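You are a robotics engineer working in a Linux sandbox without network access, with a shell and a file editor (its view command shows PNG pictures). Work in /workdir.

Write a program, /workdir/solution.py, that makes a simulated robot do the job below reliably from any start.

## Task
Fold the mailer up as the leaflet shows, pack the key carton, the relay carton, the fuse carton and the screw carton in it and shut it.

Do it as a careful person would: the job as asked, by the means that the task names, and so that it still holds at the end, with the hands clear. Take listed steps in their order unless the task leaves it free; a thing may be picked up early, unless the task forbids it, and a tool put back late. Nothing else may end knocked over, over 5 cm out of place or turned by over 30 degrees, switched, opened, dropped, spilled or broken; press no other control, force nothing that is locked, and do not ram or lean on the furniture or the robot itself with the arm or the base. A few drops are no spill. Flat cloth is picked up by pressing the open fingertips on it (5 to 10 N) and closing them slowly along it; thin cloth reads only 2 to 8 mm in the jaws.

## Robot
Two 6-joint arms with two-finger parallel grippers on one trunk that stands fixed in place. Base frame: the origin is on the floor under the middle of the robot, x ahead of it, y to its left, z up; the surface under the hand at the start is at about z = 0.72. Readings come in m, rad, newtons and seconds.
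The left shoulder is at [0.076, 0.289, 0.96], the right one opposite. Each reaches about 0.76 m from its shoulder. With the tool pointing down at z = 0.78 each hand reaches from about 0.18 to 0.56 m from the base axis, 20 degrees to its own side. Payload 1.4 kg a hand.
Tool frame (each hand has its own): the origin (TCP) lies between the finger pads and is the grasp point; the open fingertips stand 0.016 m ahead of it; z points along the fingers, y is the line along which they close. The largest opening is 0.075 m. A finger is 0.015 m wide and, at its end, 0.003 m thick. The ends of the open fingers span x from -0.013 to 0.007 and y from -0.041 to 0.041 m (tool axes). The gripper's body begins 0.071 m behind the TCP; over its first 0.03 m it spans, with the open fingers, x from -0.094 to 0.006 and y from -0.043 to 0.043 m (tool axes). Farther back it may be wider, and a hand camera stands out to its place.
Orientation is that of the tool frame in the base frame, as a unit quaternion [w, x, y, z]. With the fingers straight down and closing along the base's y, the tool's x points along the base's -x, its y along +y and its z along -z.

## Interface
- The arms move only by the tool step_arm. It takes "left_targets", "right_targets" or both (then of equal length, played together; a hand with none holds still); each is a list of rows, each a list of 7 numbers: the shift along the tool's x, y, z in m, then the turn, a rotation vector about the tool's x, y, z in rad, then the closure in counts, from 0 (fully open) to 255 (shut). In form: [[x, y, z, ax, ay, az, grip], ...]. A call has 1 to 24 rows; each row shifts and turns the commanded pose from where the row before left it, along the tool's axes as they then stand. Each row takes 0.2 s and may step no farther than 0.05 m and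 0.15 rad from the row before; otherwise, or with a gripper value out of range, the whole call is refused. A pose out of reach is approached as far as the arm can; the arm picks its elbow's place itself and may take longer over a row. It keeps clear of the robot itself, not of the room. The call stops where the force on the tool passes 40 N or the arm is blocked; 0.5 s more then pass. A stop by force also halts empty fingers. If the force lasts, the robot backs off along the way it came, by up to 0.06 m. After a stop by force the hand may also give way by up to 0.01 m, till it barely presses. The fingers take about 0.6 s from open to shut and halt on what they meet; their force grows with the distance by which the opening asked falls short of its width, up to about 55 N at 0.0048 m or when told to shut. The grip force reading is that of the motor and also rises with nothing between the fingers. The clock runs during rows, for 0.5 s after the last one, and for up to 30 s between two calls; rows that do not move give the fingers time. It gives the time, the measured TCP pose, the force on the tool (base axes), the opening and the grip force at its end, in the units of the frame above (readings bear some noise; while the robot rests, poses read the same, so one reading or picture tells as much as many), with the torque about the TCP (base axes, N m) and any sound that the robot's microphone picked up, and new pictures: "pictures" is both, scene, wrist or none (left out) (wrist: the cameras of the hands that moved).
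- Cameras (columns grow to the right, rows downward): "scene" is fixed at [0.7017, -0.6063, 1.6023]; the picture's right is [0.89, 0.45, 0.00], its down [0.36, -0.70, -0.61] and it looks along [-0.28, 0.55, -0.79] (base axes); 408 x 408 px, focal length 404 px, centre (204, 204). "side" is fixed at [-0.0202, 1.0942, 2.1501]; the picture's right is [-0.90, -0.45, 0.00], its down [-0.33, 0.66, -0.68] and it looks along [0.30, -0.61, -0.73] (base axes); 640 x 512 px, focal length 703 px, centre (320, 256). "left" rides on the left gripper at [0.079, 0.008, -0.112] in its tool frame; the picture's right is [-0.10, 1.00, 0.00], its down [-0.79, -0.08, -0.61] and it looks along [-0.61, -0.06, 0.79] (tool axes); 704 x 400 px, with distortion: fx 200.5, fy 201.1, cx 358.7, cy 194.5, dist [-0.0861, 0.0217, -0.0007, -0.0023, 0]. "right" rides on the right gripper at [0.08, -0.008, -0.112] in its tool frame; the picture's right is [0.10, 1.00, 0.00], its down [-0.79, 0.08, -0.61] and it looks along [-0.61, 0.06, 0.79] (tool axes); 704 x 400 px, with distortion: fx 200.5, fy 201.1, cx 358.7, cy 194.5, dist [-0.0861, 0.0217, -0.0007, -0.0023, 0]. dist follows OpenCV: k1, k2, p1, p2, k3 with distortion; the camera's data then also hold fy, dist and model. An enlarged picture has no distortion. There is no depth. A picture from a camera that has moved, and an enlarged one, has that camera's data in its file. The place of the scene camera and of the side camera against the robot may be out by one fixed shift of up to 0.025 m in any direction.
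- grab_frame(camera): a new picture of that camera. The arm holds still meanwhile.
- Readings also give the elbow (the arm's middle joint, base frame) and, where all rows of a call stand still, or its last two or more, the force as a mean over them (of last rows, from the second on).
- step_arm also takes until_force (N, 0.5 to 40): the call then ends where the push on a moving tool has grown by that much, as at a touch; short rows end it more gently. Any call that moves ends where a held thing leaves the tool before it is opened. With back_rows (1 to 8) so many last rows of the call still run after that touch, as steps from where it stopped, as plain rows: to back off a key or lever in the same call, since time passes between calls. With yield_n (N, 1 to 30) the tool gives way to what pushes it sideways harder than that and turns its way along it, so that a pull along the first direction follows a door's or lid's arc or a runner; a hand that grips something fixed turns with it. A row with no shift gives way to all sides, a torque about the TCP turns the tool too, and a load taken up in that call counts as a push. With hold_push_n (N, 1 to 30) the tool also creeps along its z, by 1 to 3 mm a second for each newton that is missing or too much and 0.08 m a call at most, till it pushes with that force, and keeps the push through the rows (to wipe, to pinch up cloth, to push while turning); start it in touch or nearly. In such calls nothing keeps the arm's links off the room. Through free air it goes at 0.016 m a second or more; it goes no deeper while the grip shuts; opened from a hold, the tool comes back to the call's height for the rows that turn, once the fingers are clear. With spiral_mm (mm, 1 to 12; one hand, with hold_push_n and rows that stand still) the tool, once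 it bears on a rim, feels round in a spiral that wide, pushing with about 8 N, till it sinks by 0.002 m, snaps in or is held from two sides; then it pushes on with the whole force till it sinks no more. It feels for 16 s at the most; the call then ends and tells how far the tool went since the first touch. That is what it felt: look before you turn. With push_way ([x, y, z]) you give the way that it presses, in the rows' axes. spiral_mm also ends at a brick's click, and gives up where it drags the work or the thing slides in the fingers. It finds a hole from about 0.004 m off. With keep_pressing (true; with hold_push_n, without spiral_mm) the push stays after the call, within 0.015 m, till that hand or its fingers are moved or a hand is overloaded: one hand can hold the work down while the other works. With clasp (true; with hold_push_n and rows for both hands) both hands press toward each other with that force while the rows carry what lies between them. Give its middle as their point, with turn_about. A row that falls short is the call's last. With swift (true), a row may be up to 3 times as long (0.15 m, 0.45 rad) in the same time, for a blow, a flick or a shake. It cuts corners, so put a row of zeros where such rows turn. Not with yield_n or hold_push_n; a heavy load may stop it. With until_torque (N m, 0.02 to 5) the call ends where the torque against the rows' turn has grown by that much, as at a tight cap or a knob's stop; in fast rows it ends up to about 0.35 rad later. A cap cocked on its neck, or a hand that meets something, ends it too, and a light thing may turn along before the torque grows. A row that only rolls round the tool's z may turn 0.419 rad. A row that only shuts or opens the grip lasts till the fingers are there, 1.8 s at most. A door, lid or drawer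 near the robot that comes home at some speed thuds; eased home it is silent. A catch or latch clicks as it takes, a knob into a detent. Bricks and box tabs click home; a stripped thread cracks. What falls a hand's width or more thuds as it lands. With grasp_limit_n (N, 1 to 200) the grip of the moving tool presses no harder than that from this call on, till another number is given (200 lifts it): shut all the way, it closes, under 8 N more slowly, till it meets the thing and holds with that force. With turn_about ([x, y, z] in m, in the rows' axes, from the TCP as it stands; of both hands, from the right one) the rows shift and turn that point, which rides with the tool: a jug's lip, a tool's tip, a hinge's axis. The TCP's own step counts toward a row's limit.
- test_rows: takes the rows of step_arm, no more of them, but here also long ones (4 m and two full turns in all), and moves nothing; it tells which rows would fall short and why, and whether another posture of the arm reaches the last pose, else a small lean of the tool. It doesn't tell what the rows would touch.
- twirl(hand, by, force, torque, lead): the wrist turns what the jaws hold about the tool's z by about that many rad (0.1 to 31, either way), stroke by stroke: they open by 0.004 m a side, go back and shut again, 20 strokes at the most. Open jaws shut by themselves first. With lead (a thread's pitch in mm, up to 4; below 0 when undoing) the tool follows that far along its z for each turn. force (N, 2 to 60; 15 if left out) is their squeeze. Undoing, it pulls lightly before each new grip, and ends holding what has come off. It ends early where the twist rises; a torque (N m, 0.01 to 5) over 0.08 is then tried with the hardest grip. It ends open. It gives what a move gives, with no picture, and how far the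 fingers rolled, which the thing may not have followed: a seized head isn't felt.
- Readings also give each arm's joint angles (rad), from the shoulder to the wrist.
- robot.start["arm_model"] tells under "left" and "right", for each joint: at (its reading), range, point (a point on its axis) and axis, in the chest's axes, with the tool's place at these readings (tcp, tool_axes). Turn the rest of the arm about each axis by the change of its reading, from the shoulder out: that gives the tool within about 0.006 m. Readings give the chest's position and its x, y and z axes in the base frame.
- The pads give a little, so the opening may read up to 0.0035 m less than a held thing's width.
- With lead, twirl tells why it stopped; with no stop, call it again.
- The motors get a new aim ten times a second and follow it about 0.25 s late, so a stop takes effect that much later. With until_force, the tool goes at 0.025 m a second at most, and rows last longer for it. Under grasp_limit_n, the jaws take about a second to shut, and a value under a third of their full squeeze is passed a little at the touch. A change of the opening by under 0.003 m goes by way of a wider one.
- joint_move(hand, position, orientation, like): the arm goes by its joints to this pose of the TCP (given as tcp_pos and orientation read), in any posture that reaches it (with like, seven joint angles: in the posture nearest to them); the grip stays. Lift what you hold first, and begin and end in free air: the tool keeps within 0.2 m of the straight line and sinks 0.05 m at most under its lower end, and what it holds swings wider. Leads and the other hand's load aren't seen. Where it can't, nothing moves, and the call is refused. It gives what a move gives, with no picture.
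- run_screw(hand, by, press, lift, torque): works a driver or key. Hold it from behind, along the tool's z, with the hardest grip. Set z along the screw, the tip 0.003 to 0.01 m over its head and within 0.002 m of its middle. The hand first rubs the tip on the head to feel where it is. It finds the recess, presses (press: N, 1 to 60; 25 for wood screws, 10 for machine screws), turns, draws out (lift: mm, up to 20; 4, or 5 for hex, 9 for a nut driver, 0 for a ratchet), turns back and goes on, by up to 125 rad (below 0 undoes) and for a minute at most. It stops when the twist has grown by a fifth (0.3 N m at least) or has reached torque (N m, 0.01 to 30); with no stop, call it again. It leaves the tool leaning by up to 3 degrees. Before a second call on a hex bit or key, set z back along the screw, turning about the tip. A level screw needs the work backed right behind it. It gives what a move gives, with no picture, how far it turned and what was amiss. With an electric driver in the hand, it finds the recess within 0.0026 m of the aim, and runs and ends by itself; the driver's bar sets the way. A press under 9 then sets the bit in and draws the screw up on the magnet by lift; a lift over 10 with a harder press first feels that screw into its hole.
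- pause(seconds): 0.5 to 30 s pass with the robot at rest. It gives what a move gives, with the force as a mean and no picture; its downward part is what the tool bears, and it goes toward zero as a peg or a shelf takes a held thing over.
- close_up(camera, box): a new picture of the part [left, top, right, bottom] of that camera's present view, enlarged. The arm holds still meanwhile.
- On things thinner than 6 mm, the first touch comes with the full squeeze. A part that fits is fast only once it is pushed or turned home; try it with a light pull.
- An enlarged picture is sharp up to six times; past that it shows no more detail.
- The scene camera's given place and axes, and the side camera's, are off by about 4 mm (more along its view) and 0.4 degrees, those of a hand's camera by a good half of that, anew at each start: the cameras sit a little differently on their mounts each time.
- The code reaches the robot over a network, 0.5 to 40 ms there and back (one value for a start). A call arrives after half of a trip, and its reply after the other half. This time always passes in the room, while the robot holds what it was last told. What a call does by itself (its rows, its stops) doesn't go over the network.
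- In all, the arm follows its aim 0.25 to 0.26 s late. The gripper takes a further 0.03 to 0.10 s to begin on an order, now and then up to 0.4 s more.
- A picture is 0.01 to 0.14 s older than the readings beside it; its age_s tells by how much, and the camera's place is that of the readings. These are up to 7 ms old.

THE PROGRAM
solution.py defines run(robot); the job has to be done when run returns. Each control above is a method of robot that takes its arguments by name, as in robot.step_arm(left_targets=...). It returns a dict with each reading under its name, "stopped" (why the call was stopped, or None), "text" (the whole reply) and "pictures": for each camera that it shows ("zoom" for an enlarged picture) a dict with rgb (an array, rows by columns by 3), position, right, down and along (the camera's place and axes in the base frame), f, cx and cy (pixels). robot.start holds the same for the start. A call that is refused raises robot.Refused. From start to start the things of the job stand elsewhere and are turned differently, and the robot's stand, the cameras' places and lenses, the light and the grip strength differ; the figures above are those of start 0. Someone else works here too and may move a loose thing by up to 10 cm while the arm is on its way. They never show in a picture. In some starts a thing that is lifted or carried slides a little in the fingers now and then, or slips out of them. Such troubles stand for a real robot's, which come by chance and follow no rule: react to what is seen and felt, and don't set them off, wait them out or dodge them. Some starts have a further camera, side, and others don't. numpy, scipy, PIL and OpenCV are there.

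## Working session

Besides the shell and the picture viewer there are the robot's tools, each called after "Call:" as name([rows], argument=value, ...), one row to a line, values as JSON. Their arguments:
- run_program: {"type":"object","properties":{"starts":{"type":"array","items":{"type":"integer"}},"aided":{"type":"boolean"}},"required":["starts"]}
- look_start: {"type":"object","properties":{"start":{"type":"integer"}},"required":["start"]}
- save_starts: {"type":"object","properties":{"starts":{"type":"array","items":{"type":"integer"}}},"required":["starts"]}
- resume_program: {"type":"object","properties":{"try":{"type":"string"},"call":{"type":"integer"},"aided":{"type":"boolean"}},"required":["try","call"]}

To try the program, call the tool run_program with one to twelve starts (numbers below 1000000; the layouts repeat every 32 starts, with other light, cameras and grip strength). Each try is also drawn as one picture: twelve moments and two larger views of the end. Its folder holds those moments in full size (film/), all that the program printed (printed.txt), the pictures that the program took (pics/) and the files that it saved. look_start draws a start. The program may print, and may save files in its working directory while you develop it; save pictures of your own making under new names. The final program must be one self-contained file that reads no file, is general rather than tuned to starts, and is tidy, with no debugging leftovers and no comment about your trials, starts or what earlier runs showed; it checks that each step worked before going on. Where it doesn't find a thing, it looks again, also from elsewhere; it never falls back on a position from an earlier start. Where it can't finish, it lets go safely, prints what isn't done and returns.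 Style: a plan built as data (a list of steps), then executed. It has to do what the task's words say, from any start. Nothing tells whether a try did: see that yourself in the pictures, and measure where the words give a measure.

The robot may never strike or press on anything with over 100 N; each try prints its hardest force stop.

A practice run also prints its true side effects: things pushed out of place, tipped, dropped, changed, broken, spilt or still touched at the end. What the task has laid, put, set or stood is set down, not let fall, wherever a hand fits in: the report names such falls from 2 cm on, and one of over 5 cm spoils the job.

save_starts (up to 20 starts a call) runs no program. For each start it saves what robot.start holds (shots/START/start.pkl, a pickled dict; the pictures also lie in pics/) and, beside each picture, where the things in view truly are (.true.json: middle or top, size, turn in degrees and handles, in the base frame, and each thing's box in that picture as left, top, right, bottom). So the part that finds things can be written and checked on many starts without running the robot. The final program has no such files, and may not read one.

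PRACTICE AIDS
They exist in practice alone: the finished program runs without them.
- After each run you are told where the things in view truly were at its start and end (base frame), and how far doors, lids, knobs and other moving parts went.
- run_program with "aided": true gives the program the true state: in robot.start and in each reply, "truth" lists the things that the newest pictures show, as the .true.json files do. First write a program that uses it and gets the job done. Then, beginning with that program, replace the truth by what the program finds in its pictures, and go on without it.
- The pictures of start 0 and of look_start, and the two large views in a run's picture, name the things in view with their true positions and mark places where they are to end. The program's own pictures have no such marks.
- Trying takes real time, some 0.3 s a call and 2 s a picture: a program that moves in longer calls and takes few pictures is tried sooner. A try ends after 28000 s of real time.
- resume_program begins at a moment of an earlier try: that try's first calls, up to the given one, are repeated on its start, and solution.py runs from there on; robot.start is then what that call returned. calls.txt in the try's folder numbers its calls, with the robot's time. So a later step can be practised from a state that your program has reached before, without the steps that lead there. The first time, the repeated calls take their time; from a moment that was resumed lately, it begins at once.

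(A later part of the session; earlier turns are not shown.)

```bash
cd /workdir; cat src/p8a_prepare.py src/p8b_cartons.py
```

```text
# ---------------------------------------------------------------- steps: getting ready

STATION = (395, -70)
PACKING = (385, 0)
CALIBRATION = (((150, -20, 130), (0, 0, 180)), ((160, 50, 100), (25, 110, 195)),
               ((140, -30, 70), (10, 135, 135)), ((150, 10, 70), (30, 180, 100)))
LOOKOUTS = (((330, 360, 160), (0, 0, 135)), ((430, 400, 180), (0, 0, 180)), ((300, 470, 170), (10, 90, 160)), ((400, 290, 170), (0, 0, 170)))


def look_from(job, place, p, lean):
    point = to(p, leaning(*lean), opening=OPEN, tip=TIP)
    job.go(RIGHT, point, point, place, wait=2)
    return job.look(*HANDS)


def blank_sights(views, place):
    fits = [(view, *fit_flat(view, find_blank([view], place)[0])) for view in views if view.arm]
    return [(view, T, info) for view, T, info, found in fits
            if found > 100 and abs((view.pose @ T)[2, 3] - BENCH) < 40 and (view.pose @ T)[2, 2] > cos(7)]


def calibrated(job, sights):
    if len({view.arm for view, _, _ in sights}) == 2:
        job.place, error = calibrate(job.arms, sights, job.place)
        for arm in job.arms.values():
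            arm.aim = arm.pose()
        return error < 2


def survey(job):
    """Find the blank, calibrate both arms on it, then map the bench and the cartons."""
    views = job.look('scene', *HANDS)
    job.place = find_blank(views)[0]
    sights, views = blank_sights(views, job.place), views[1:]
    calibrated(job, sights)
    for place, (p, lean) in [(job.near(), pose) for pose in CALIBRATION] + [(ROOM, pose) for pose in LOOKOUTS[:2]]:
        views += look_from(job, place, p, lean)
        sights += blank_sights(views[-2:], job.place)
    if len(sights) < 8 or not calibrated(job, sights):
        raise Trouble('the blank was not seen well enough')
    for view in views:
        view.pose = view.arm.chain(view.q + view.arm.error(view.q))[0] @ view.arm.mount
    for name in CARTONS:
        job.cartons[name] = locate(job, name, views)
    job.bench = Bench(views, footprint(job.place) + [rectangle(T, *CARTONS[name][:2]) for name, T in job.cartons.items()])


def locate(job, name, views=()):
    """Find a carton anywhere in these views, or else from further lookouts."""
    sights = [(LIKELY, None)]
    for lookout in (*LOOKOUTS, None):
        sights += [sight_carton(view, name, view.pose[:3, 3] + 100 * view.pose[:3, 2], 300) for view in views]
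        score, T = max(sights, key=lambda sight: sight[0])
        if score > SURE or lookout is None:
            break
        views = look_from(job, ROOM, *lookout)
    if T is None:
        raise Trouble(f'the {name} carton is not seen')
    return T


def between(A, B, t):
    return flat_frame(*(A[:2, 3] + t * (B[:2, 3] - A[:2, 3])), yaw_of(A) + t * wrap(yaw_of(B) - yaw_of(A)))


def distance(A, B):
    """How far the mailer's rim moves from one place to the other."""
    return np.linalg.norm(A[:2, 3] - B[:2, 3]) + 200 * abs(np.radians(wrap(yaw_of(A) - yaw_of(B))))


def plan_route(job):
    """Choose where the blank is to lie, and a way there that keeps clear of all that has to stay."""
    def route(shift):
        n = int((distance(job.place, goal) + np.hypot(*shift)) / 7) + 2
        return [frame((*(shift * sin(180 * t)), 0)) @ between(job.place, goal, t) for t in np.linspace(0, 1, n)]

    def cost(shift):
        return np.mean([max(0, 50 - bench.clearance(place)) ** 2 for place in route(shift)]) / 20 + np.hypot(*shift) / 10
    bench = job.bench
    x = STATION[0] if bench.edge < 257 else np.clip(STATION[0], bench.edge + 66, bench.edge + 88)
    goal = min((flat_frame(x, y, -90) for y in range(STATION[1], -171, -10)), key=lambda T: max(0, 18 - bench.clearance(T)) - T[1, 3] / 20)
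    shifts = sorted(np.mgrid[-90:91:30, -150:61:30].reshape(2, -1).T, key=cost)
    job.route = route(next((shift for shift in shifts if can_slide(job, route(shift))), shifts[0]))


def working_area(job):
    """The part of the bench that the blank and the hands sweep."""
    areas = [outline for place in job.route[::3] + job.route[-1:] for outline in footprint(place)]
    for place in job.route[-1], flat_frame(*STATION, -90):
        areas += [rectangle(place @ frame((0, 45, 0)), 520, 370), rectangle(place @ frame((0, -10, 0)), 650, 60)]
    return job.bench.stamp(areas + [rectangle(flat_frame(*PACKING, -90) @ frame((0, 60, 0)), 440, 80)], 30)


NOOKS = {1: (162, -68, -45), 2: (162, 68, 45), 3: (116, 128.5, 15), 4: (97, 241, 35)}
CAGES = [((a, side), (b, -side)) for side in (RIGHT, LEFT) for a, b in ((1, 2), (2, 1), (1, 4), (4, 1), (1, 3), (3, 1), (3, 3))]


def nook_point(place, nook, out=0):
    (x, y, way), side = NOOKS[nook[0]], nook[1]
    return apply(place, (side * (x + out * cos(way)), y + out * sin(way), 0))


def poking(side, p):
    """A comfortable orientation for a fingertip at p on the bench."""
    way = p[:2] - SHOULDER * (1, -side)
    return leaning(np.clip((np.hypot(*way) - 410) / 5, 0, 30), np.degrees(np.arctan2(way[1], way[0])), side * np.interp(p[0], (220, 330), (100, 60)))


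def reachable(arm, T, room=.12):
    corners = apply(T, [(86, 0, -117), (-94, 43, -70), (-94, -43, -70), (6, 43, -70), (6, -43, -70)])
    return corners[0, 0] > 197 and corners[:, 0].min() > 172 and arm.reach(T) > room


def cage_reach(job, cage, route):
    """For how many places of the route the two hands can keep their fingertips in these nooks."""
    for i in range(0, len(route) + 2, 3):
        right, left = (nook_point(route[min(i, len(route) - 1)], nook, 15 * (i == 0)) for nook in cage)
        if left[1] - right[1] < 130 or not all(
                p[0] > job.bench.edge + 10 and reachable(job.arm(side), frame(p, poking(side, p)) @ frame(-TIP))
                for side, p in ((RIGHT, right), (LEFT, left))):
            return max(i - 2, 0)
    return len(route)


def best_cage(job, route):
    return max(((cage_reach(job, cage, route), cage) for cage in CAGES), key=lambda choice: choice[0])


def can_slide(job, route):
    count = best_cage(job, route)[0]
    return count == len(route) or count > 5 and can_slide(job, route[count - 1:])


def slide_along(job, cage, route):
    def paths(points):
        return {hand_of(side): points(side, nook, mate) for side, nook, mate in zip((RIGHT, LEFT), cage, cage[::-1])}

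    def at(side, nook, place, out=0, z=0, **more):
        p = nook_point(place, nook, out)
        return to(p - z * poking(side, p)[:, 2], poking(side, p), opening=0, tip=TIP, **more)

    def sliding(side, nook, mate):
        return [at(side, nook, B, push=1.5 * unit(nook_point(B, mate) - nook_point(B, nook)) + (0, 0, -2)
                   + unit(nook_point(B, nook) - nook_point(A, nook))) for A, B in zip(route[:1] + route, route + route[-1:])]
    job.move(np.eye(4), paths(lambda side, nook, _: at(side, nook, route[0], 15, 100)), wait=2)
    job.see()
    if distance(job.place, route[0]) > 25:
        return
    route[0] = job.place
    job.move(np.eye(4), paths(lambda side, nook, _: [
        at(side, nook, route[0], 15, 14, speed=22), at(side, nook, route[0], 15, push=(0, 0, -2), speed=4),
        at(side, nook, route[0], 15, push=(0, 0, -2)), at(side, nook, route[0], 3, push=(0, 0, -2), speed=4)]))
    for i in range(0, len(route), 11):
        job.move(np.eye(4), paths(lambda *hand: sliding(*hand)[i:i + 12]))
        job.place = route[:i + 12][-1]
        if max(np.linalg.norm(job.tip(side) - job.aim(side)) for side in (RIGHT, LEFT)) > 24:
            break
    job.move(np.eye(4), paths(lambda side, nook, _: [at(side, nook, job.place, 4), at(side, nook, job.place, 8, 12, speed=6),
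                                                     at(side, nook, job.place, 8, 110)]))
    job.rest()
    job.see()


def slide(job):
    """Cage the flat blank between two fingertips, set in opposite nooks of its outline, and slide it."""
    for _ in range(8):
        if distance(job.place, job.route[-1]) < 24:
            return job.rest()
        ahead = job.route[min(int(np.argmin([distance(job.place, T) for T in job.route])) + 3, len(job.route) - 1):]
        route = [between(job.place, ahead[0], t) for t in np.linspace(0, 1, int(distance(job.place, ahead[0]) / 7) + 2)] + ahead[1:]
        count, cage = best_cage(job, route)
        if count < 2:
            break
        slide_along(job, cage, route[:count])
    raise Trouble('the blank is not at the working place')


# ---------------------------------------------------------------- steps: the cartons

GRASP_HEIGHT = 4
BERTHS = {'key': (0, 34, 20), 'relay': (-43, -14, 10), 'fuse': (7, -14, 10), 'screw': (50, -14, 10)}
UPRIGHT = [frame((0, 0, GRASP_HEIGHT), leaning(0, 0, fin)) @ frame(-TIP) for fin in (0, 180)]
LEANING = [frame((0, 0, GRASP_HEIGHT + tilt / 10), leaning(tilt, fin + back, fin)) @ frame(-TIP)
           for tilt in (12, 24, 34) for fin in (0, 180, 90, 270) for back in (0, 180)]


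def raised(T, z):
    """The tool's pose T drawn back along the fingers till it is z higher."""
    return T @ frame((0, 0, z / T[2, 2]))


def tool_to(T, **more):
    return to(apply(T, TIP), T[:3, :3], tip=TIP, **more)


def grasp_width(name, grasp):
    return np.abs(grasp[:2, 1]) @ CARTONS[name][:2]


def side_of(T):
    return LEFT if T[1, 3] > 0 else RIGHT


def can_grasp(job, side, name, T, grasp):
    return grasp_width(name, grasp) < 55 and all(reachable(job.arm(side), raised(T @ grasp, z)) for z in (0, 80))


def grasps_for(job, side, name, T, grasps):
    """The grasps by which this hand can take a carton at T, the handiest first."""
    return sorted((G for G in grasps if can_grasp(job, side, name, T, G)), key=lambda G: 10 * G[2, 2] - job.arm(side).reach(T @ G))


def see_carton(job, side, name, T, span=130):
    score, seen = sight_carton(job.look(hand_of(side))[0], name, T[:3, 3], span, T[2, 3])
    return aligned(seen, T) if score + .2 * (distance(aligned(seen, T), T) < 40) > LIKELY else None


def aligned(T, like):
    return T if abs(wrap(yaw_of(T) - yaw_of(like))) < 90 else T @ flat_frame(0, 0, 180, 0)


def pick(job, side, name, grasp):
    """Hover, look again, and take the carton if it still lies there. Tells whether it did."""
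    hand, arm, T, width = hand_of(side), job.arm(side), job.cartons[name], grasp_width(name, grasp)
    job.move(np.eye(4), {hand: [tool_to(raised(T @ grasp, 80), opening=OPEN), tool_to(raised(T @ grasp, 60))]}, wait=2)
    seen = see_carton(job, side, name, T)
    job.cartons[name] = locate(job, name) if seen is None else seen
    if seen is None or distance(job.cartons[name], T) > 45:
        return False
    goal = job.cartons[name] @ grasp
    job.move(np.eye(4), {hand: [tool_to(raised(goal, 30), speed=15, opening=min(width + 30, OPEN)), tool_to(goal, speed=7)]}, wait=2)
    if arm.pose()[2, 3] < goal[2, 3] + 6:
        job.move(np.eye(4), {hand: to(opening=0)}, wait=2, grasp_limit_n=20)
        if abs(arm.gap - width + 1.5) < 4:
            return True
    raise Trouble(f'the {name} carton was missed')


def transfer(job, side, name, grasp, goal, height, aside=(0, 0, 0)):
    """Carry the held carton to `goal` at this height, coming in from `aside`; set it down and let go."""
    hand, arm, width, over = hand_of(side), job.arm(side), grasp_width(name, grasp), raised(goal @ grasp, height)
    job.move(np.eye(4), {hand: [tool_to(raised(arm.aim, height), speed=15), tool_to(frame(aside) @ over), tool_to(over)]}, speed=25, wait=2, carrying=True)
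    if arm.gap < width - 6:
        raise Trouble(f'the {name} carton slipped out')
    expected = arm.pose() @ inv(grasp)
    seen = see_carton(job, side, name, expected, 30)
    if seen is not None:
        shift = inv(expected) @ seen
        goal = goal @ frame((-shift[0, 3] * abs(grasp[1, 1]), -shift[1, 3] * abs(grasp[0, 1]), 0))
    job.cartons[name] = goal
    job.move(np.eye(4), {hand: [tool_to(raised(goal @ grasp, 15), speed=12), tool_to(goal @ grasp, speed=4)]}, wait=2, carrying=True)
    job.move(np.eye(4), {hand: to(opening=width + 11)}, wait=2, grasp_limit_n=200)
    job.move(np.eye(4), {hand: tool_to(raised(arm.aim, max(height, 70)), speed=15)}, wait=2)


def parking_places(job, name):
    """Free places beside the working area from which the carton is easy to take, nearest first."""
    bench, size = job.bench, CARTONS[name][:2]
    others = bench.stamp([rectangle(T, *CARTONS[n][:2]) for n, T in job.cartons.items() if n != name], 30)
    blocked = cv2.dilate(bench.taken.astype(np.uint8), np.ones((11, 13))) | others | working_area(job) | (bench.points[..., 0] < bench.edge + 20)
    spots = bench.points[::4, ::4][blocked[::4, ::4] == 0]
    spots = spots[(spots[:, 0] > 215) & (np.linalg.norm(np.abs(spots) - SHOULDER, axis=1) < 480)]
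    for p in spots[np.argsort(np.linalg.norm(spots - job.cartons[name][:2, 3], axis=1))]:
        for T in (flat_frame(*p, yaw) for yaw in (0, 90, 45, 135)):
            if not (bench.stamp([rectangle(T, *size)]) & blocked).any() and all(
                    grasps_for(job, side_of(T), name, flat_frame(p[0] + dx, p[1], yaw_of(T) + dyaw), UPRIGHT) for dx, dyaw in ((-15, -10), (-15, 10), (15, 0))):
                yield from (T, T @ flat_frame(0, 0, 180, 0))


def park(job, name):
    """Move a carton to where it is out of the way and easy to take."""
    for _ in range(4):
        T = job.cartons[name]
        grasps = [(side, G) for side in (side_of(T), -side_of(T)) for G in grasps_for(job, side, name, T, UPRIGHT + LEANING)[:3]]
        side, grasp, goal = next(((side, G, goal) for goal in parking_places(job, name) for side, G in grasps
                                  if can_grasp(job, side, name, goal, G)), (None,) * 3)
        if grasp is None:
            raise Trouble(f'the {name} carton cannot be moved aside')
        if pick(job, side, name, grasp):
            transfer(job, side, name, grasp, goal, 32)
            seen = see_carton(job, side, name, goal)
            job.cartons[name] = locate(job, name) if seen is None else seen
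            return
    raise Trouble(f'the {name} carton keeps moving')


def clear(job, name):
    """Move a carton aside if it lies where the blank or the hands will go."""
    for _ in range(3):
        if not (job.bench.stamp([rectangle(job.cartons[name], *CARTONS[name][:2])]) & cv2.erode(working_area(job).astype(np.uint8), np.ones((5, 5)))).any():
            return
        park(job, name)
    raise Trouble(f'the {name} carton is still in the way')


def packed(job, name):
    corners = rectangle(inv(job.place) @ job.cartons[name], *CARTONS[name][:2])
    return (np.abs(corners[:, :2]) < (90, 62)).all()


def pack(job, name):
    """Take a carton from the bench and lay it in its berth."""
    x, y, tilt = BERTHS[name]
    for _ in range(4):
        if packed(job, name):
            return
        side = side_of(job.cartons[name])
        grasps = grasps_for(job, side, name, job.cartons[name], UPRIGHT)
        if not grasps:
            park(job, name)
        elif pick(job, side, name, grasps[0]):
            fins = 180 if x + 10 * side > 0 else 0
            berth = job.place @ frame((x, y, CARD + tilt / 5), stance(0, tilt, fins) @ grasps[0][:3, :3].T)
            transfer(job, side, name, grasps[0], berth, 85, job.place[:3, 0] * (230 * side - x))
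            seen = see_carton(job, side, name, job.place @ frame((x, y, CARD)))
            job.go(side, [to((210, -30, 110)), REST])
            job.cartons[name] = berth if seen is None else seen
    raise Trouble(f'the {name} carton is not in the mailer')
```

```bash
cd /workdir; cat src/p8c_fold.py
```

```text
# ---------------------------------------------------------------- steps: folding the box
# Card springs back to about half of its bend, so each panel is bent well beyond square.

WALLS = span('front', 55, 115) + span('back', 55, 115)
FLOOR_HOLD = (65, -27), stance(0, 17, 86)


def with_ears(wall):
    return span(wall, 0, 125) + span(f'left {wall} ear', -70, 30) + span(f'right {wall} ear', -70, 30)


def pinch_up(job, spot, outward, R, tip_x, pivot, roll, press, grip, dip=1.6):
    """Lift a flat panel's edge: one fingertip stands at `spot`, the other catches the edge, and the hand rolls."""
    def rolled(angle):
        return turn((-sin(outward), cos(outward), 0), angle) @ R
    way = np.array([cos(outward), sin(outward), 0])
    p, push, finger = np.array([*spot, 2]) - 1.5 * way, (0, 0, -press) - 6 * way, -np.sign(R[:, 1] @ way)
    job.go(RIGHT, to(p + (0, 0, 33), rolled(dip), opening=OPEN, tip=(tip_x, 39 * finger, 16)), wait=2)
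    place = job.see_closely(RIGHT)
    job.go(RIGHT, [to(p + (0, 0, 7), speed=10), to(p + (0, 0, .5), push=(0, 0, -1), speed=3), to(push=(0, 0, -5)),
                   to(p, push=(0, 0, -12)), to(push=push)], place=place, wait=2)
    job.go(RIGHT, to(push=push, opening=0), place=place, grasp_limit_n=grip)
    job.go(RIGHT, [to(p, rolled(dip - 4.1), push, tip=(tip_x, pivot * finger, 16))], place=place, spin=.008)
    job.go(RIGHT, to(p, rolled(roll), push), place=place, spin=.12, wait=0)
    caught = job.arm(RIGHT).gap > 50
    job.go(RIGHT, to(p + (0, 0, 1), push=(0, 0, -10), opening=OPEN), place=place, wait=3, grasp_limit_n=200)
    job.go(RIGHT, [to(p + (0, 0, 18) + 3 * way, speed=12), to(p + (0, 0, 58), R)], place=place)
    if not caught:
        raise Trouble('the edge slipped from the fingers')


def bend_home(job, pressing):
    """Press a wall down till the fingertip is low enough."""
    for _ in range(6):
        job.go(RIGHT, pressing, speed=4, wait=4)
        if job.tip(RIGHT)[2] < 24:
            break
        pressing = pressing[-1:]
    job.relax(RIGHT)


def fold_front(job):
    def arc(angle, force=3.5, inward=0, way=None):
        way = angle if way is None else way
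        y, z = (2 - 63 * cos(angle), 63 * sin(angle) - 12) if angle <= 90 else (
            -54 * cos(angle) - 2 * sin(angle), 1.4 + 54 * sin(angle) - 2 * cos(angle))
        return to((60, y - 61.5, z), push=(0, force * sin(way) + inward * cos(angle), force * cos(way) - inward * sin(angle)))
    if job.angles['front'] > 72:
        return
    if job.angles['front'] < 9:
        job.release()
        job.go(RIGHT, to((40, -50, 100), stance(0, 0, 180), tip=TIP, opening=OPEN))
        overhangs = job.place[0, 3] - 122 < job.bench.edge
        pinch_up(job, (40, -50), -90, stance(0, 0, 180), tip_x=1, pivot=35, roll=-35, press=20, grip=11, dip=6 if overhangs else 1.6)
    job.hold(RIGHT, [to((60, -134, 60), stance(0, 12, 180), tip=(1, 37.5, 16), opening=OPEN), to((60, -134, 40))], (65, 25), leaning(32, 165, 90))
    job.go(RIGHT, to((60, -130, 4), speed=8))
    job.go(RIGHT, [arc(15, 0, 5), arc(25, 3, 4), arc(35, 3, 3), arc(45, 3.5, 2), arc(55), arc(65)], speed=5)
    job.steer(RIGHT, [arc(80, 4), arc(92, 4.2), arc(105, 4.5), arc(116, 5), arc(126, 5), arc(134, 5.5, 0, 136)], speed=8)
    bend_home(job, [arc(146, 14, 0, 160), arc(155, 27, 0, 170)])
    job.go(RIGHT, [arc(angle, 0) for angle in (158, 140, 120, 100, 85)] + [to((60, -85, 49)), to((60, -90, 110))], speed=12)
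    job.rest()
    job.see(with_ears('front'))
    job.expect('front', 72, 108)


def start_back(job):
    """Lift the edge of a wing, get a finger under it, and raise the lid and the back wall with it."""
    def hand(lean, heading, swing):
        return turn((1, 0, 0), swing) @ turn((0, 0, 1), heading) @ stance(lean)

    def under(angle, force):
        p, axes = on('back', (97, 190, -2), {'back': angle})
        return to(p, hand(55 + angle / 10, min(0, angle / 5 - 20), .55 * angle), axes[:, 2] * force)
    if job.angles['back'] < 20:
        job.release()
        job.go(RIGHT, to((120, 120, 110), leaning(25, 90, 90), opening=OPEN))
        pinch_up(job, (76, 197), 0, leaning(30, 90, 90), tip_x=6, pivot=36.5, roll=-26, press=18, grip=10)
        job.hold(RIGHT, to((165, 190, 50), hand(55, -20, 0), tip=(1, -39, 16), opening=OPEN), (55, -15), stance(22, 5, 80))
        job.go(RIGHT, [to((165, 190, 30)), to((160, 190, 3), speed=6)], wait=2)
        job.go(RIGHT, to((97, 190, 3), push=(-1, 0, 0), speed=3))
        job.go(RIGHT, [under(angle, 1.5) for angle in (10, 20, 30, 45, 60, 72)], speed=12)
        job.go(RIGHT, [under(angle, 0) for angle in (60, 45, 35, 25)] + [to(on('back', (190, 190, -8), {'back': 25})[0])], speed=25)
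        job.go(RIGHT, [to((230, 120, 110), stance(45, 10, 90), tip=TIP), REST])
        job.rest()
        job.see(with_ears('back'))
    job.expect('back', 20, 115)


BACK_SWING = (  # wall angle, x, radius, depth, stance
    (15, 90, 145, 3, 55, 21, 76), (35, 75, 145, 3, 55, 18, 78), (60, 75, 145, 3, 58, 4, 87), (80, 75, 140, 3, 50, -3, 95),
    (95, 75, 130, 4, 38, -3, 102), (110, 72, 105, 5, 30, 0, 105), (122, 70, 80, 5, 30, 0, 105), (133, 65, 56, 5, 30, 0, 105),
    (148, 65, 55, 4, 26, 0, 105), (162, 65, 55, 3, 22, 0, 105))


def fold_back(job):
    def behind(angle, force=0, way=None, out=0):
        (x, radius, depth, *lean), way = lookup(BACK_SWING, angle), angle if way is None else way
        return to(on('back', (x + out, 61.5 + radius, -depth), {'back': angle})[0], stance(*lean),
                  (0, -force * sin(way), force * cos(way)), opening=0, tip=TIP)
    job.hold(RIGHT, [to((225, 170, 80), stance(50, 15, 80)), behind(15, out=85)], (180, -15), stance(28))
    job.go(RIGHT, [behind(angle, np.interp(angle, (30, 90), (0, 2))) for angle in (15, 35, 50, 65, 80, 95)], speed=15)
    job.steer(RIGHT, [behind(110, 2.2, 112), behind(122, 3, 128), behind(128, 3.7, 136), behind(134, 5, 145)], speed=10)
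    bend_home(job, [behind(146, 14, 162), behind(155, 27, 170)])
    job.go(RIGHT, [behind(angle) for angle in (158, 145, 133, 122, 110, 95, 80)] + [to((210, 95, 125), stance(45, 5))], speed=15)
    job.go(RIGHT, REST)
    job.rest()
    job.see(with_ears('back'))
    job.expect('back', 70, 105)


EAR_SWING = {  # ear angle, depth, stance
    'back': ((-60, 24, 40, 0, 75), (-45, 19, 40, 0, 75), (-15, 9, 40, 0, 75), (15, 5, 40, 3, 75), (45, 5, 40, 10, 72),
             (75, 5, 40, 20, 60), (105, 4, 40, 30, 50), (135, 3, 38, 37, 42), (170, 3, 30, 42, 28)),
    'front': ((-60, 8, 5, 15, 185), (-45, 6, 5, 15, 185), (-15, 6, 15, 15, 190), (15, 5, 30, 10, 190), (45, 5, 40, 10, 190),
              (75, 5, 45, 10, 190), (105, 5, 45, 8, 190), (135, 6, 40, 0, 185), (170, 4, 30, -10, 180))}


def fold_ear(job, side, wall):
    def behind(angle, force=0, clear=0, **more):
        depth, *lean = lookup(EAR_SWING[wall], angle)
        p, axes = on(f'right {wall} ear', (145, 81.5 * rear, -depth - clear), {wall: 86 - 6 * (angle > 130) * (force > 0), f'right {wall} ear': angle})
        return to(p, stance(*lean), axes[:, 2] * force, opening=0, tip=TIP, **more)
    rear, name = 1 if wall == 'back' else -1, f'{hand_of(side)} {wall} ear'
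    start = behind(-48, 0, 4, speed=6 if rear > 0 else 15)
    if rear > 0:
        ready = [to((215, 110, 70), stance(35, 10, 75), opening=0, tip=TIP), to((170, 135, 30)), to(start['p'] + (8, 12, 0), speed=12)]
    else:
        ready = [to((170, -30, 130), stance(20, 10, 140), opening=0, tip=TIP), to(start['p'] + (0, -4, 75), start['R'])]
    job.hold(side, ready + [start], (180, -15), stance(28))
    job.go(side, [behind(angle, 1.3) for angle in (*range(-35, 146, 20), 160, 174)], speed=8, wait=2)
    job.go(side, [behind(angle) for angle in (150, 125, 105, 85, 65)] + [to((160, 25 * rear, 50), speed=15), REST | dict(speed=25)], speed=12, wait=2)
    job.angles[name] = 90
    job.see(WALLS + span(name, -60, 130))
    job.expect(name, 72, 115)


def take_front(job, side, x, z, force):
    """Grip the front wall from above."""
    job.release()
    y = -62 - z * cos(job.angles['front'])
    job.go(side, [to((x + 55, -55, 125), stance(0, 0, 145), opening=50, tip=TIP), to((x, y - 3, 95), stance(0, 0, 180)),
                  to((x, y, z), speed=20)], wait=2)
    job.go(side, to(opening=20), wait=2)
    if job.grip(side, force) < .8:
        raise Trouble('the front wall was missed')


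def leave_front(job, side):
    job.go(side, to())
    job.open(side, 34)
    job.go(side, [to((*job.aim(side)[:2], 100), stance(0, 0, 180), speed=25), to((150, -50, 125), stance(10, 0, 135)), REST])


def square_front(job):
    """Grip the front wall and stand it upright."""
    if 86 < job.angles['front'] < 95:
        return
    take_front(job, LEFT, 40, 25, 15)
    job.go(LEFT, to((40, -63, 25), stance(0, -4, 180), (0, 0, -1)), wait=4)
    leave_front(job, LEFT)
    job.rest()
    job.see(WALLS)
    job.expect('front', 82, 97)


def square_back(job):
    """Grip a wing, stand the back wall upright by it and straighten the wing."""
    def wing(wall, angle, out=0, **more):
        p = on('right wing', (108, 192, 1.4), {'back': wall, 'right wing': angle})[0]
        R = panel_frames({'back': max(wall, 85), 'right wing': angle})['right wing'][:3, :3] @ turn((1, 0, 0), -90) @ stance(25, 0, 0)
        return to(p - R[:, 2] * out, R, tip=TIP, **more)
    wall = job.angles['back']
    job.hold(RIGHT, to((210, 20, 170), stance(20, 0, 45), opening=OPEN, tip=TIP), *FLOOR_HOLD)
    job.go(RIGHT, [wing(wall, 5, 65), wing(wall, 5, speed=20)], wait=2)
    job.go(RIGHT, wing(wall, 5, opening=20), wait=2)
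    job.grip(RIGHT, 15)
    job.go(RIGHT, wing(88, -20), spin=.06, speed=8, wait=4)
    job.go(RIGHT, wing(88, -2), spin=.06, wait=2)
    job.open(RIGHT, 50)
    job.go(RIGHT, [wing(88, -2, 80, speed=25), to((220, 0, 150), stance(25, 10, 60)), REST], wait=2)
    job.see(WALLS)
    job.expect('back', 82, 97)


def on_inner(outer, top, inner, radius, lean, force=0, drag=0, opening=0, depth=0, forward=25, face=0):
    """A waypoint for the shut fingers, or the one nearer to the box's middle, on the outside of the inner side wall."""
    p, axes = on('right inner', (173.2 + radius, -12, -depth), {'right outer': outer, 'right top': top, 'right inner': inner})
    return to(p, stance(lean, forward), axes[:, 2] * force + axes[:, 0] * drag, opening, (1, opening / 2 + face, 16))


def flap_angles(job, side):
    return [job.angles[name] for name in flap_creases(hand_of(side))]


def under_flap(angle, radius, force=0, out=0, **more):
    """The shut fingers under a straight side flap that stands at this angle."""
    point = on_inner(angle, 6, 4, radius, np.interp(angle, (20, 90), (52, 25)), force, -.3 * force,
                     depth=max(3, (60 - radius) * sin(45 - angle)), forward=np.interp(angle, (20, 60), (15, 25)))
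    return point | dict(p=np.maximum(point['p'] + (out, 0, 0), (0, -99, 4)), **more)


def start_side(job, side):
    """While the other hand tips the box by its front wall, get under a side flap and bend it up."""
    def tipping(lift, force):
        return to((68, -62, 34 + lift), stance(lift / 4, 0, 180), (0, 0, -force))
    if flap_angles(job, side)[0] < 18:
        take_front(job, -side, 68, 34, 200)
        job.go(side, [to((265, -12, 70), stance(45, 15), opening=0, tip=TIP), under_flap(0, 45, out=38, speed=15)], tipping(14, -1.5), speed=20, wait=2)
        job.go(side, under_flap(0, 45), speed=8)
        job.go(side, other=[tipping(0, 2), tipping(0, 12)], speed=4)
        job.go(side, [under_flap(angle, 45, 1) for angle in range(12, 81, 11)], speed=15)
        job.go(side, [under_flap(angle, 45) for angle in (65, 50, 35, 25)] + [to((265, -12, 50)), to((255, -20, 125), stance(40, 10))], speed=20)
        leave_front(job, -side)
        job.rest()
        job.see(WALLS + flap_shapes(hand_of(side), most=20))
    job.expect(flap_creases(hand_of(side))[0], 18, 100)


def raise_side(job, side):
    """Stand the outer wall up, and push the inner wall over till it lies level."""
    outer = flap_angles(job, side)[0]
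    job.hold(side, [to((260, -12, 125), stance(45, 15), opening=0, tip=TIP), under_flap(outer - 5, 22, out=75)], *FLOOR_HOLD)
    job.go(side, [under_flap(outer - 5, 22, speed=15)] + [under_flap(angle, 22, 1.5) for angle in np.linspace(outer + 5, 91, 5)], speed=12)
    job.steer(side, [on_inner(91, top, 15, 22, lean, force, opening=opening, face=2) for top, lean, opening, force in (
        (30, 25, 30, 3.5), (45, 24, 60, 4), (60, 22, 70, 4.5), (75, 20, 70, 4.5), (88, 18, 70, 4.5))], speed=5)
    job.steer(side, [rolling(15, 32, 3.5), rolling(18, 42, 3)], speed=6)


def stand_side(job, side):
    """Stand a side wall up again that has sprung back, and get the other finger over its inner wall."""
    def behind(angle, force=0, out=0):
        p, axes = on('right outer', (158, -12, -out), {'right outer': angle})
        return to(p, stance(min(115 - angle, 68), 15), axes[:, 2] * force, OPEN, (1, -OPEN / 2, 16))
    outer = flap_angles(job, side)[0]
    job.hold(side, [to((230, -12, 70), stance(50, 15), opening=OPEN, tip=(1, -OPEN / 2, 16)), behind(outer, out=25)], *FLOOR_HOLD)
    job.go(side, [behind(angle, 2.5) for angle in np.linspace(outer, 91, 5)], speed=8)
    job.go(side, to((106, -12, 56), stance(30, 25), (-2.5, 0, 0), 60, (1, -30, 16)), wait=2)
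    job.steer(side, [rolling(5, 48, 2), rolling(15, 50)], speed=6)


def rolling(angle, radius, force=2.5):
    """One finger presses the inner wall down while the other keeps the outer wall up."""
    lean = np.interp(angle, (14, 40), (15, 0))
    opening = np.clip((106.5 - on_inner(90, 90, angle, radius, lean)['p'][0]) / cos(lean), 8, OPEN)
    return on_inner(90, 90, angle, radius, lean, force, .5, opening)


def roll_side(job, side):
    job.steer(side, [rolling(25, 50), rolling(38, 50), rolling(50, 50)], speed=7)
    job.relax(side)
    job.go(side, [rolling(62, 50, 2), rolling(74, 50, 1)], speed=8)
    job.go(side, to((93, -12, 12), stance(0, 25), (0, 0, -1), tip=TIP), wait=2)


def lock_side(job, side):
    """Squeeze both walls together till the tabs are over their slots; then, gripping lightly, push down till they click."""
    for force in (36, 200, 200, 200):
        job.grip(side, force)
        job.go(side, to((99, -12, 13)), wait=2)
        if job.arm(side).gap < 11:
            break
    if not 6.5 < job.arm(side).gap < 11:
        raise Trouble('the inner wall does not go home')
    for lean in (0, -3, -6):
        job.open(side, 12)
        job.go(side, to((99, -12, 22), stance(0, 25)), speed=5)
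        job.open(side, 8)
        for force in (13, 19, 24):
            job.go(side, to(R=stance(lean, 25), push=(0, 0, -force)), wait=2)
            if job.clicks or job.tip(side)[2] < 10:
                break
        job.go(side, to((99, -12, job.tip(side)[2])))
        if job.clicks:
            break
    job.open(side, 35)
    job.go(side, [to((100, -25, 100), speed=20), to((130, -20, 120))])


def fold_side(job, side):
    outer, top, inner = flap_angles(job, side)
    if outer < 82:
        job.clicks = 0
        (raise_side if top + inner < 66 else stand_side)(job, side)
        roll_side(job, side)
        lock_side(job, side)
    elif not job.clicks:
        job.hold(side, [to((130, -20, 120), stance(0, 25), opening=40, tip=TIP), to((99, -25, 90)), to((99, -12, 20), speed=12)], *FLOOR_HOLD)
        lock_side(job, side)
    job.rest()
    if not job.clicks:
        raise Trouble('the tabs did not click')
    job.angles.update(dict.fromkeys(flap_creases(hand_of(side)), 90))
    job.see(WALLS + span(f'{hand_of(side)} outer', 30, 100))
    job.expect(f'{hand_of(side)} outer', 82, 98)


def press_ridge(job, side):
    """Press on a side wall, so that its tabs go right home and its top lies level."""
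    def ridge(x, z, force=0, **more):
        return to((x, -2, z), stance(0, 12, 35), (0, 0, -force), opening=0, tip=(3, 0, 16), **more)
    job.go(side, [to((110, -10, 110), stance(0, 15, 45), opening=0, tip=TIP), ridge(98, 90)])
    for x in (98, 95.5):
        job.go(side, [ridge(x, 74, speed=8), ridge(x, 67, 2, speed=3), ridge(x, 66, 18)], wait=3)
        job.go(side, [ridge(x, 67), ridge(x, 74)])
    job.go(side, ridge(98, 110))
    job.rest()
    job.see(WALLS)


def carry(job, spot):
    """Draw the mailer by its front wall to this spot, square to the robot."""
    goal = flat_frame(max(spot[0], job.bench.edge + 80), spot[1], -90)
    for _ in range(3):
        if distance(job.place, goal) < 35 and job.place[0, 3] > goal[0, 3] - 15:
            return
        side = LEFT if job.place[1, 3] > -130 else RIGHT
        take_front(job, side, 68, 34, 200)
        job.go(side, to((68, -62, 36)))
        job.place = goal
        job.go(side, [to((68, -62, 36), stance(0, 0, 180)), to((68, -62, 33))], speed=12, spin=.05, wait=2, carrying=True)
        leave_front(job, side)
        job.rest()
        job.see(WALLS)
    raise Trouble('the mailer is not at the working place')
```

```bash
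cd /workdir; cat src/p8d_shut.py src/p9_plan.py; cat dev/lg.sh
```

```text
# ---------------------------------------------------------------- steps: shutting it

WING_PINCH = (54, 60, 121)


def on_wing(angle, force=0, depth=0, out=0, **more):
    """One finger behind the wing, the other behind the lid."""
    (p, axes), R = on('right wing', (134.4, 182.4, -depth), {'back': 90, 'right wing': angle}), stance(52, 0, 0)
    opening = (42 * sin(angle) + 14) * (angle > 0)
    return to(p - R[:, 2] * out, R, axes[:, 2] * force, opening, (1, -opening / 2, 16), **more)


def pinch_wing(job, side):
    """With the other hand holding the front wall, fold a wing in and squeeze it flat on the lid."""
    take_front(job, -side, 68, 34, 200)
    job.go(side, [to((230, 20, 150), stance(30, 0, 45), opening=0, tip=TIP), on_wing(0, 0, 22, 50), on_wing(0, 0, 22)], to(push=(0, 0, -10)), wait=2)
    job.go(side, [on_wing(*point) for point in ((0, 0, 12), (15, 1.5, 8), (30, 2, 6), (50, 2.3, 4), (70, 2.5, 2), (90, 2.5),
                                                (105, 2.5), (120, 2), (135, 1), (150,), (163,))], speed=8, wait=2)
    job.go(side, to(WING_PINCH, tip=TIP))
    job.grip(side, 200)
    job.go(side, to(), wait=3)
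    if not 4.5 < job.arm(side).gap < 12:
        raise Trouble('the wing is not between the fingers')


def leave_wing(job, side):
    job.go(side, [on_wing(angle) for angle in (150, 135, 120, 100, 80)] + [on_wing(75, out=70, speed=25)], speed=12)


def fold_wing(job, side):
    name = f'{hand_of(side)} wing'
    pinch_wing(job, side)
    leave_wing(job, side)
    job.go(side, REST)
    leave_front(job, -side)
    job.rest()
    job.see(span('lid', -20, 25) + span(name, 0, 130))
    job.expect(name, 87, 125)


def caging(lid, squeeze=5, swing=2):
    """One finger keeps the tuck flap bent while the other lies on the lid."""
    forward = max(0, lid - 32)
    slant, R = lid - forward, stance(np.interp(lid, (0, 40), (10, 0)), forward, 180)
    opening = 35 * (cos(slant + 22) + sin(slant + 22) * sin(slant) / cos(slant)) + 3
    p, axes = on('tuck', (35, 279.1, 0), {'back': 90, 'lid': lid, 'tuck': 112})
    return to(p, R, axes[:, 2] * squeeze - swing * np.array([0, cos(lid), sin(lid)]), opening, (1, opening / 2, 16))


def fold_tuck(job):
    """While the left hand keeps the lid by its wing, bend the tuck flap over and keep it so."""
    def behind(angle, radius, force=0, way=0):
        return to((30, 61.5 - radius * sin(angle), 182.6 + radius * cos(angle)), stance(*lookup(((0, 20, 12), (90, 10, 5)), angle), 180),
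                  (0, -force * cos(way), -force * sin(way)), 54, (1, 27, 16))
    job.expect('lid', -20, 30)
    pinch_wing(job, LEFT)
    leave_front(job, RIGHT)
    job.go(RIGHT, [to((150, 0, 265), stance(20, 15, 150), opening=54, tip=TIP), behind(-12, 84), behind(-24, 48)], to(WING_PINCH), wait=2)
    angle, force, radius = -15, 4, 43
    for _ in range(18):
        job.go(RIGHT, behind(min(angle + 14, 106), radius, force, angle + 8), to(WING_PINCH, push=(0, force * cos(angle + 8), 0)), speed=8, wait=2)
        ahead, above = 61.5 + 2 * (job.tip(LEFT)[1] - 60) - job.tip(RIGHT)[1], job.tip(RIGHT)[2] - 182.6
        last, angle = angle, np.degrees(np.arctan2(ahead, above))
        if angle > 102:
            break
        force, radius = min(force + (angle - last < 7), 9), np.clip(radius + .6 * (42 - np.hypot(ahead, above)), 36, 56)
    else:
        raise Trouble('the tuck flap does not bend')
    job.go(RIGHT, caging(0), to(WING_PINCH), speed=6, wait=2)
    leave_wing(job, LEFT)
    job.angles.update({'left wing': 103, 'tuck': 111})


def swing_lid(job):
    """With a left fingertip on the side wall, swing the lid down till the tuck flap is behind the front wall."""
    def pin(z, force=0, x=100, **more):
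        return to((x, -25, z), stance(42, 0, 10), (0, 0, -force), opening=0, tip=(-4.7, 0, 16), **more)

    def polar(p):
        return np.hypot(p[1] - 61.5, p[2] - 62.9), np.degrees(np.arctan2(61.5 - p[1], p[2] - 62.9))
    job.go(LEFT, pin(100, x=150), wait=2)
    job.see(span('lid', -10, 30), LEFT)
    job.go(LEFT, [pin(80, speed=15), pin(72, speed=6)], wait=3)
    job.steer(LEFT, [pin(72)])
    job.go(LEFT, [pin(67, 2, speed=3), pin(66, 15)], wait=3)
    if job.tip(LEFT)[2] < 58:
        raise Trouble('the fingertip slipped off the side wall')
    (radius, start), lid, squeeze, swing = polar(caging(0)['p']), 0, 4, 2
    for _ in range(22):
        job.go(RIGHT, caging(min(lid + 9, 70), squeeze, swing), speed=5, wait=2)
        reach, angle = polar(job.tip(RIGHT))
        gain, lid = angle - start - lid, angle - start
        if lid > 68:
            return
        squeeze = np.clip(squeeze + .25 * (reach - radius), 1, 9)
        swing = np.clip(swing + .6 * (gain < min(5, 68 - lid + gain)) - .6 * (gain > 11), 0, 6)
    raise Trouble('the lid does not come down')


def press_lid(job):
    def on_lid(angle, force, forward=0, opening=OPEN, **more):
        p, axes = on('lid', (35, 206, 0), {'back': 90, 'lid': angle})
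        return to(p, stance(0, forward, 180), axes[:, 2] * force, opening, (1, -opening / 2, 16), **more)
    job.go(RIGHT, [on_lid(71, 3, 22, 48), on_lid(72, 4, 8, 60), on_lid(74, 5, 0, 72)], speed=5, spin=.08, wait=2)
    job.relax(LEFT)
    job.go(LEFT, [to((100, -25, 68)), to((125, -25, 85), speed=10), REST])
    for force in (12, 20, 25):
        job.go(RIGHT, [on_lid(80, 6), on_lid(87, 7), on_lid(91, force)], speed=5, wait=3)
        job.go(RIGHT, [on_lid(88, 0), to((90, -20, 140), speed=12)], speed=5)
        job.rest()
        job.angles.update({'lid': 90, 'tuck': 90, 'left wing': 100, 'right wing': 100})
        job.see(span('lid', 0, 95))
        if not 70 < job.angles['lid'] < 87:
            break
        job.go(RIGHT, [to((90, -20, 140), stance(0, 0, 180)), on_lid(55, 0), on_lid(72, 0, speed=8)])
    job.expect('lid', 86, 96)


# ---------------------------------------------------------------- the plan

Step = namedtuple('Step', 'title action arguments creases back', defaults=((), None, 0))
TRIES = 4
LID = span('back', 60, 115) + span('lid', -20, 95) + span('left wing', 0, 140) + span('right wing', 0, 140) + span('tuck', 0, 120)
PLAN = [
    Step('find the mailer and the cartons', survey),
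    Step('choose the working place', plan_route),
    *[Step(f'clear the way of the {name} carton', clear, (name,)) for name in CARTONS],
    Step('slide the blank to the working place', slide, (), []),
    Step('fold the front wall up', fold_front, (), with_ears('front'), back=1),
    Step('lift the back wall', start_back, (), with_ears('back')),
    Step('fold the back wall up', fold_back, (), with_ears('back'), back=1),
    Step('bring the mailer within reach of both hands', carry, (STATION,), WALLS),
    *[Step(f'fold the {hand_of(side)} {wall} ear in', fold_ear, (side, wall), WALLS + span(f'{hand_of(side)} {wall} ear', -60, 130))
      for side in (RIGHT, LEFT) for wall in ('back', 'front')],
    *[Step(f'bend the {hand_of(side)} side flap up', start_side, (side,), WALLS + flap_shapes(hand_of(side))) for side in (RIGHT, LEFT)],
    Step('square the front wall', square_front, (), WALLS),
    Step('square the back wall', square_back, (), WALLS),
    *[Step(f'fold the {hand_of(side)} side wall up and lock it', fold_side, (side,), flap_shapes(hand_of(side))) for side in (RIGHT, LEFT)],
    *[Step(f'press the {hand_of(side)} side wall home', press_ridge, (side,), WALLS) for side in (RIGHT, LEFT)],
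    Step('bring the box in front of the robot', carry, (PACKING,), WALLS),
    *[Step(f'pack the {name} carton', pack, (name,), []) for name in CARTONS],
    Step('fold the right wing', fold_wing, (RIGHT,), LID),
    Step('fold the left wing and the tuck flap', fold_tuck, (), LID),
    Step('swing the lid down', swing_lid, (), span('lid', -20, 95), back=1),
    Step('press the lid shut', press_lid, (), span('lid', -20, 95), back=2)]


def attempt(job, title, action, *arguments):
    try:
        action(job, *arguments)
        return True
    except (Trouble, job.robot.Refused) as trouble:
        print(f'Could not {title}: {trouble}')
        return False


def execute(job, plan, done=0):
    """Do the steps in turn. After a failure the hands let go, and the work resumes `back` steps earlier."""
    failures = Counter()
    while done < len(plan):
        step = plan[done]
        if attempt(job, step.title, step.action, *step.arguments):
            done += 1
            continue
        failures[done] += 1
        if not any(attempt(job, 'get a clear view', Job.recover, step.creases) for _ in range(3)) or failures[done] == TRIES:
            break
        done -= step.back
    return plan[done:]


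def run(robot):
    left = execute(Job(robot), PLAN)
    print('Not done: ' + '; '.join(step.title for step in left) if left else 'The mailer is folded, packed and shut.')
#!/bin/bash
cd /workdir; n=$(ls runs | sort -n | tail -1 | cut -d_ -f1)
for r in runs/${n}_*; do echo "== $r"; if [ -n "$1" ]; then cat $r/log.txt; else grep -v 'locate\|pick:\|transfer:\|park:\|pack:' $r/log.txt | awk '/see#/ && !/BAD|\+|tilt/ {split($2,a,"/"); if (a[1]>0.6) next} /^[0-9]+ [a-z_]+ #[0-9]+ [0-9]+s/ {printf "%s%s ", $1,$3; nl=1; next} {if(nl){print ""; nl=0}; print}'; fi | cut -c1-230; grep -A12 Traceback $r/printed.txt | tail -8; done; date
```

```bash
cd /workdir; for s in 65 76; do echo == $s; cut -c1-200 runs/091_start$s/log.txt | head -50; done; grep -v '>>' runs/091_start65/trace.txt | tail -22 | cut -c1-220; cat dev/t30.py; cat dev/t31.py; for s in 67 72; do tail -8 runs/091_start$s/log.txt | cut -c1-200; done
```

```text
== 65
  locate k [300,316] d[0,7],-3
  locate r [445,269] d[-3,5],-5
  locate f [479,-233] d[-6,3],-1
  locate s [410,-368] d[-6,4],-1
0 survey #0 18s d[-3,4],-0.8 cpu21
  edge122 goal[395,-70]
  pick:51#23 r [445,265] d[-3,1],-5
  transfer:71#27 r [434,303] d[-1,1],-2 tilt1
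  park:106#31 r [435,303] d[-1,2],-2
3 clear #21 54s
  pick:51#33 f [481,-230] d[-4,6],-1
  transfer:71#37 f [475,-420] d[-4,1],0 tilt1
  park:106#41 f [480,-420] d[-3,2],-1
4 clear #31 73s
  pick:51#43 s [412,-365] d[-4,7],-1
  transfer:71#47 s [403,-461] d[-3,1],0 tilt1
  park:106#51 s [398,-457] d[-3,4],0
5 clear #41 90s
  see#54 0.94/535 mv[-1,0],-0.3 d[-4,4],-1.1 
  see#60 0.92/503 mv[-7,8],5.9 d[-4,4],-0.6 
  see#63 0.92/529 mv[-1,0],-0.4 d[-5,4],-0.9 
  see#69 0.91/492 mv[-15,9],9.2 d[-5,4],-0.4 
6 slide() #51-69 FAIL the blank is not at the working place
      d[-5,4],-0.4
  see#78 0.93/507 mv[0,0],0.1 d[-5,4],-0.3 
6 slide() #78-78 FAIL the blank is not at the working place
      d[-5,4],-0.3
  see#87 0.94/504 mv[0,0],-0.0 d[-6,4],-0.3 
6 slide() #87-87 FAIL the blank is not at the working place
      d[-6,4],-0.3
  see#96 0.94/506 mv[0,0],0.0 d[-6,4],-0.3 
END 26 96
== 76
  locate k [492,146] d[-4,3],0
  locate r [601,162] d[-3,6],-0
  locate f [518,-474] d[5,5],1
  locate s [489,-404] d[3,2],-0
0 survey #0 18s d[-2,-2],0.2 cpu21
  edge328 goal[395,-70]
  pick:51#23 k [491,144] d[-5,1],0
  transfer:71#27 k [521,278] d[-7,4],1 tilt1
  park:106#31 k [518,279] d[-6,4],1
2 clear #21 57s
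3 clear('relay',) #31-31 FAIL the relay carton cannot be moved aside
      d[-2,-2],0.2
  #36 70s - L[-384,-185,149] e[2,-2,0] F[1,-2,-1] !!room[0.06 1.09 0.54 1.49 1.6  0.04] R[269,105,251] e[2,1,-2] F[1,-1,-1] 
  #37 70s - R[269,105,251] e[2,1,-2] F[-1,-2,0] L[-384,-185,149] e[2,-2,0] F[1,-3,-1] !!room[0.06 1.09 0.54 1.49 1.6  0.04] 
3 clear('relay',) #38-38 FAIL the relay carton cannot be moved aside
      d[-2,-2],0.2
3 clear('relay',) #45-45 FAIL the relay carton cannot be moved aside
      d[-2,-2],0.2
END 29 52
#61 110s slide_along:147 R[-174,-79,101] e[-1,0,1] F[0,-2,0] L[110,250,98] e[0,1,-2] F[-1,1,0] 
#64 113s slide_along:152 R[-176,-79,1] e[-12,-9,1] F[-2,-2,7] L[103,246,0] e[4,3,0] F[2,0,1] 
#65 116s slide_along:156 R[-169,-63,2] e[-5,-9,2] F[0,-3,1] L[132,211,0] e[-32,32,0] F[-3,6,7] 
#66 118s slide_along:160 R[-163,-75,111] e[4,-1,1] F[0,1,-1] L[88,255,107] e[0,2,-1] F[-1,0,-1] 
#67 122s slide_along:162 R[-39,-199,117] e[-1,0,-3] F[-1,1,0] L[-22,203,119] e[-1,1,-1] F[1,0,1] 
#72 125s - L[23,192,119] e[-1,2,-1] F[2,-1,-1] R[-57,-202,117] e[-1,0,-3] F[0,0,0] 
#73 126s - L[23,192,119] e[-1,2,-1] F[1,0,0] R[-58,-201,117] e[-1,0,-3] F[-1,1,0] 
#74 128s - L[24,207,190] e[0,1,-1] F[0,0,0] R[-64,-216,190] e[-1,-1,-1] F[-1,0,-1] 
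#75 129s - R[-64,-216,190] e[-1,-1,-1] F[1,0,-2] L[24,207,190] e[0,1,-1] F[0,-1,-1] 
#76 130s - R[-71,-190,120] e[-1,0,0] F[1,0,1] L[9,203,117] e[-2,1,-3] F[0,-1,0] 
== 6 slide the blank to the working place
#81 133s - L[8,203,117] e[-3,1,-3] F[1,1,1] R[-71,-189,120] e[-1,0,0] F[-1,-1,1] 
#82 134s - L[8,203,117] e[-3,1,-3] F[1,0,0] R[-71,-189,120] e[-1,0,0] F[0,-1,1] 
#83 136s - L[10,218,189] e[-1,1,-2] F[0,0,0] R[-75,-202,191] e[0,1,0] F[0,0,-1] 
#84 137s - R[-75,-202,191] e[0,1,0] F[1,0,-1] L[10,218,189] e[-1,1,-2] F[0,0,-2] 
#85 139s - R[-70,-191,118] e[0,-1,-2] F[0,-1,1] L[12,203,118] e[1,1,-2] F[0,0,1] 
== 6 slide the blank to the working place
#90 141s - L[12,202,118] e[0,0,-2] F[0,0,2] R[-70,-191,118] e[0,-1,-2] F[0,-1,1] 
#91 142s - L[12,202,118] e[0,0,-2] F[1,1,1] R[-70,-191,118] e[0,-1,-2] F[1,0,1] 
#92 144s - L[11,219,189] e[-1,2,-1] F[0,0,-1] R[-76,-204,188] e[0,0,-3] F[0,0,-1] 
#93 145s - R[-76,-204,188] e[0,0,-3] F[0,1,-1] L[11,219,189] e[-1,2,-1] F[0,0,0] 
#94 147s - R[-71,-191,118] e[-1,-1,-2] F[0,0,1] L[10,204,119] e[-1,2,-1] F[1,0,1] 
import sys; sys.path.insert(0,'/workdir/dev')
from over import *
run=sys.argv[1]; st=pickle.load(open(f'/workdir/runs/{run}/s{sys.argv[2]}.st','rb'))
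b=st['bench']; img=np.full(b.SHAPE+(3,),255,np.uint8); img[b.taken]=(120,120,120); K=4
img=cv2.resize(img,None,fx=K,fy=K,interpolation=0)
def px(P): return np.round((P[:,:2]-b.ORIGIN)[:,::-1]*K/b.CELL+K/2).astype(np.int32)
def draw(T,c):
    for o in footprint(T): cv2.polylines(img,[px(o)],True,c,1)
r=st['route']
for T in r[::8]+r[-1:]: draw(T,(255,200,200))
print([(ints(T[:2,3]),round(yaw_of(T))) for T in r[::8]])
for n,T in st['cartons'].items(): cv2.polylines(img,[px(rectangle(T,*CARTONS[n][:2]))],True,(0,0,0),2)
for f,c in zip(sorted(glob.glob(f'/workdir/runs/{run}/see*.pk')),itertools.cycle([(0,0,255),(0,160,0),(255,0,0),(0,160,255),(200,0,200)])):
    d=pickle.load(open(f,'rb')); t=d['mailer']
    print(f[-9:],ints(d['place'][:2,3]),round(yaw_of(d['place'])),ints(d['after'][:2,3]),round(yaw_of(d['after'])),t and (t['centre'],t['yaw'],t['tilt']))
    if t and f[-6:-3] in sys.argv[3:]: draw(tframe(t),c)
cv2.imwrite('/workdir/v/a.png',img[::-1,::-1])
from dry2 import *
def one(n):
    j=Dry(n); t0=time.time(); plan_route(j); r=j.route; c=[j.bench.clearance(T) for T in r]
    m=r[len(r)//2]; sh=m[:2,3]-between(r[0],r[-1],.5)[:2,3]; legs=[]; rr=r
    while 1:
        k,cg=best_cage(j,rr); legs.append(k)
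        if k==len(rr) or k<3: break
        rr=rr[k-1:]
    return f'{n} {ints(r[0][:2,3])},{yaw_of(r[0]):.0f} -> {ints(r[-1][:2,3])} shift{ints(sh)} clear {c[0]:.0f}/{min(c):.0f}/{c[-1]:.0f} legs{legs} cpu{time.time()-t0:.0f}'
print('\n'.join(mp.Pool(2).map(one,eval(sys.argv[1]))))
  see#352 0.79/744 mv[-3,1],0.2 d[-12,1],1.2 lid2 rw96 
28 fold_wing #336 722s
29 fold_tuck #352 770s
  see#378 0.92/245 mv[7,4],-0.2 d[-9,-1],0.9 lid4 
30 swing_lid #376 795s
  see#398 0.96/852 mv[-2,4],0.7 d[-11,2],1.6 lid95 
31 press_lid #391 811s
END 0 398
  see#420 0.74/712 mv[0,0],0.0 d[0,2],0.1 lid6 rw92(95) [lw0]
28 fold_wing #404 869s
29 fold_tuck #420 915s
  see#444 0.83/251 mv[5,5],-1.1 d[-1,-2],-1.0 lid8(5) 
30 swing_lid #442 938s
  see#463 0.96/834 mv[1,4],1.1 d[0,1],0.2 lid93 
31 press_lid #456 955s
END 0 463
```

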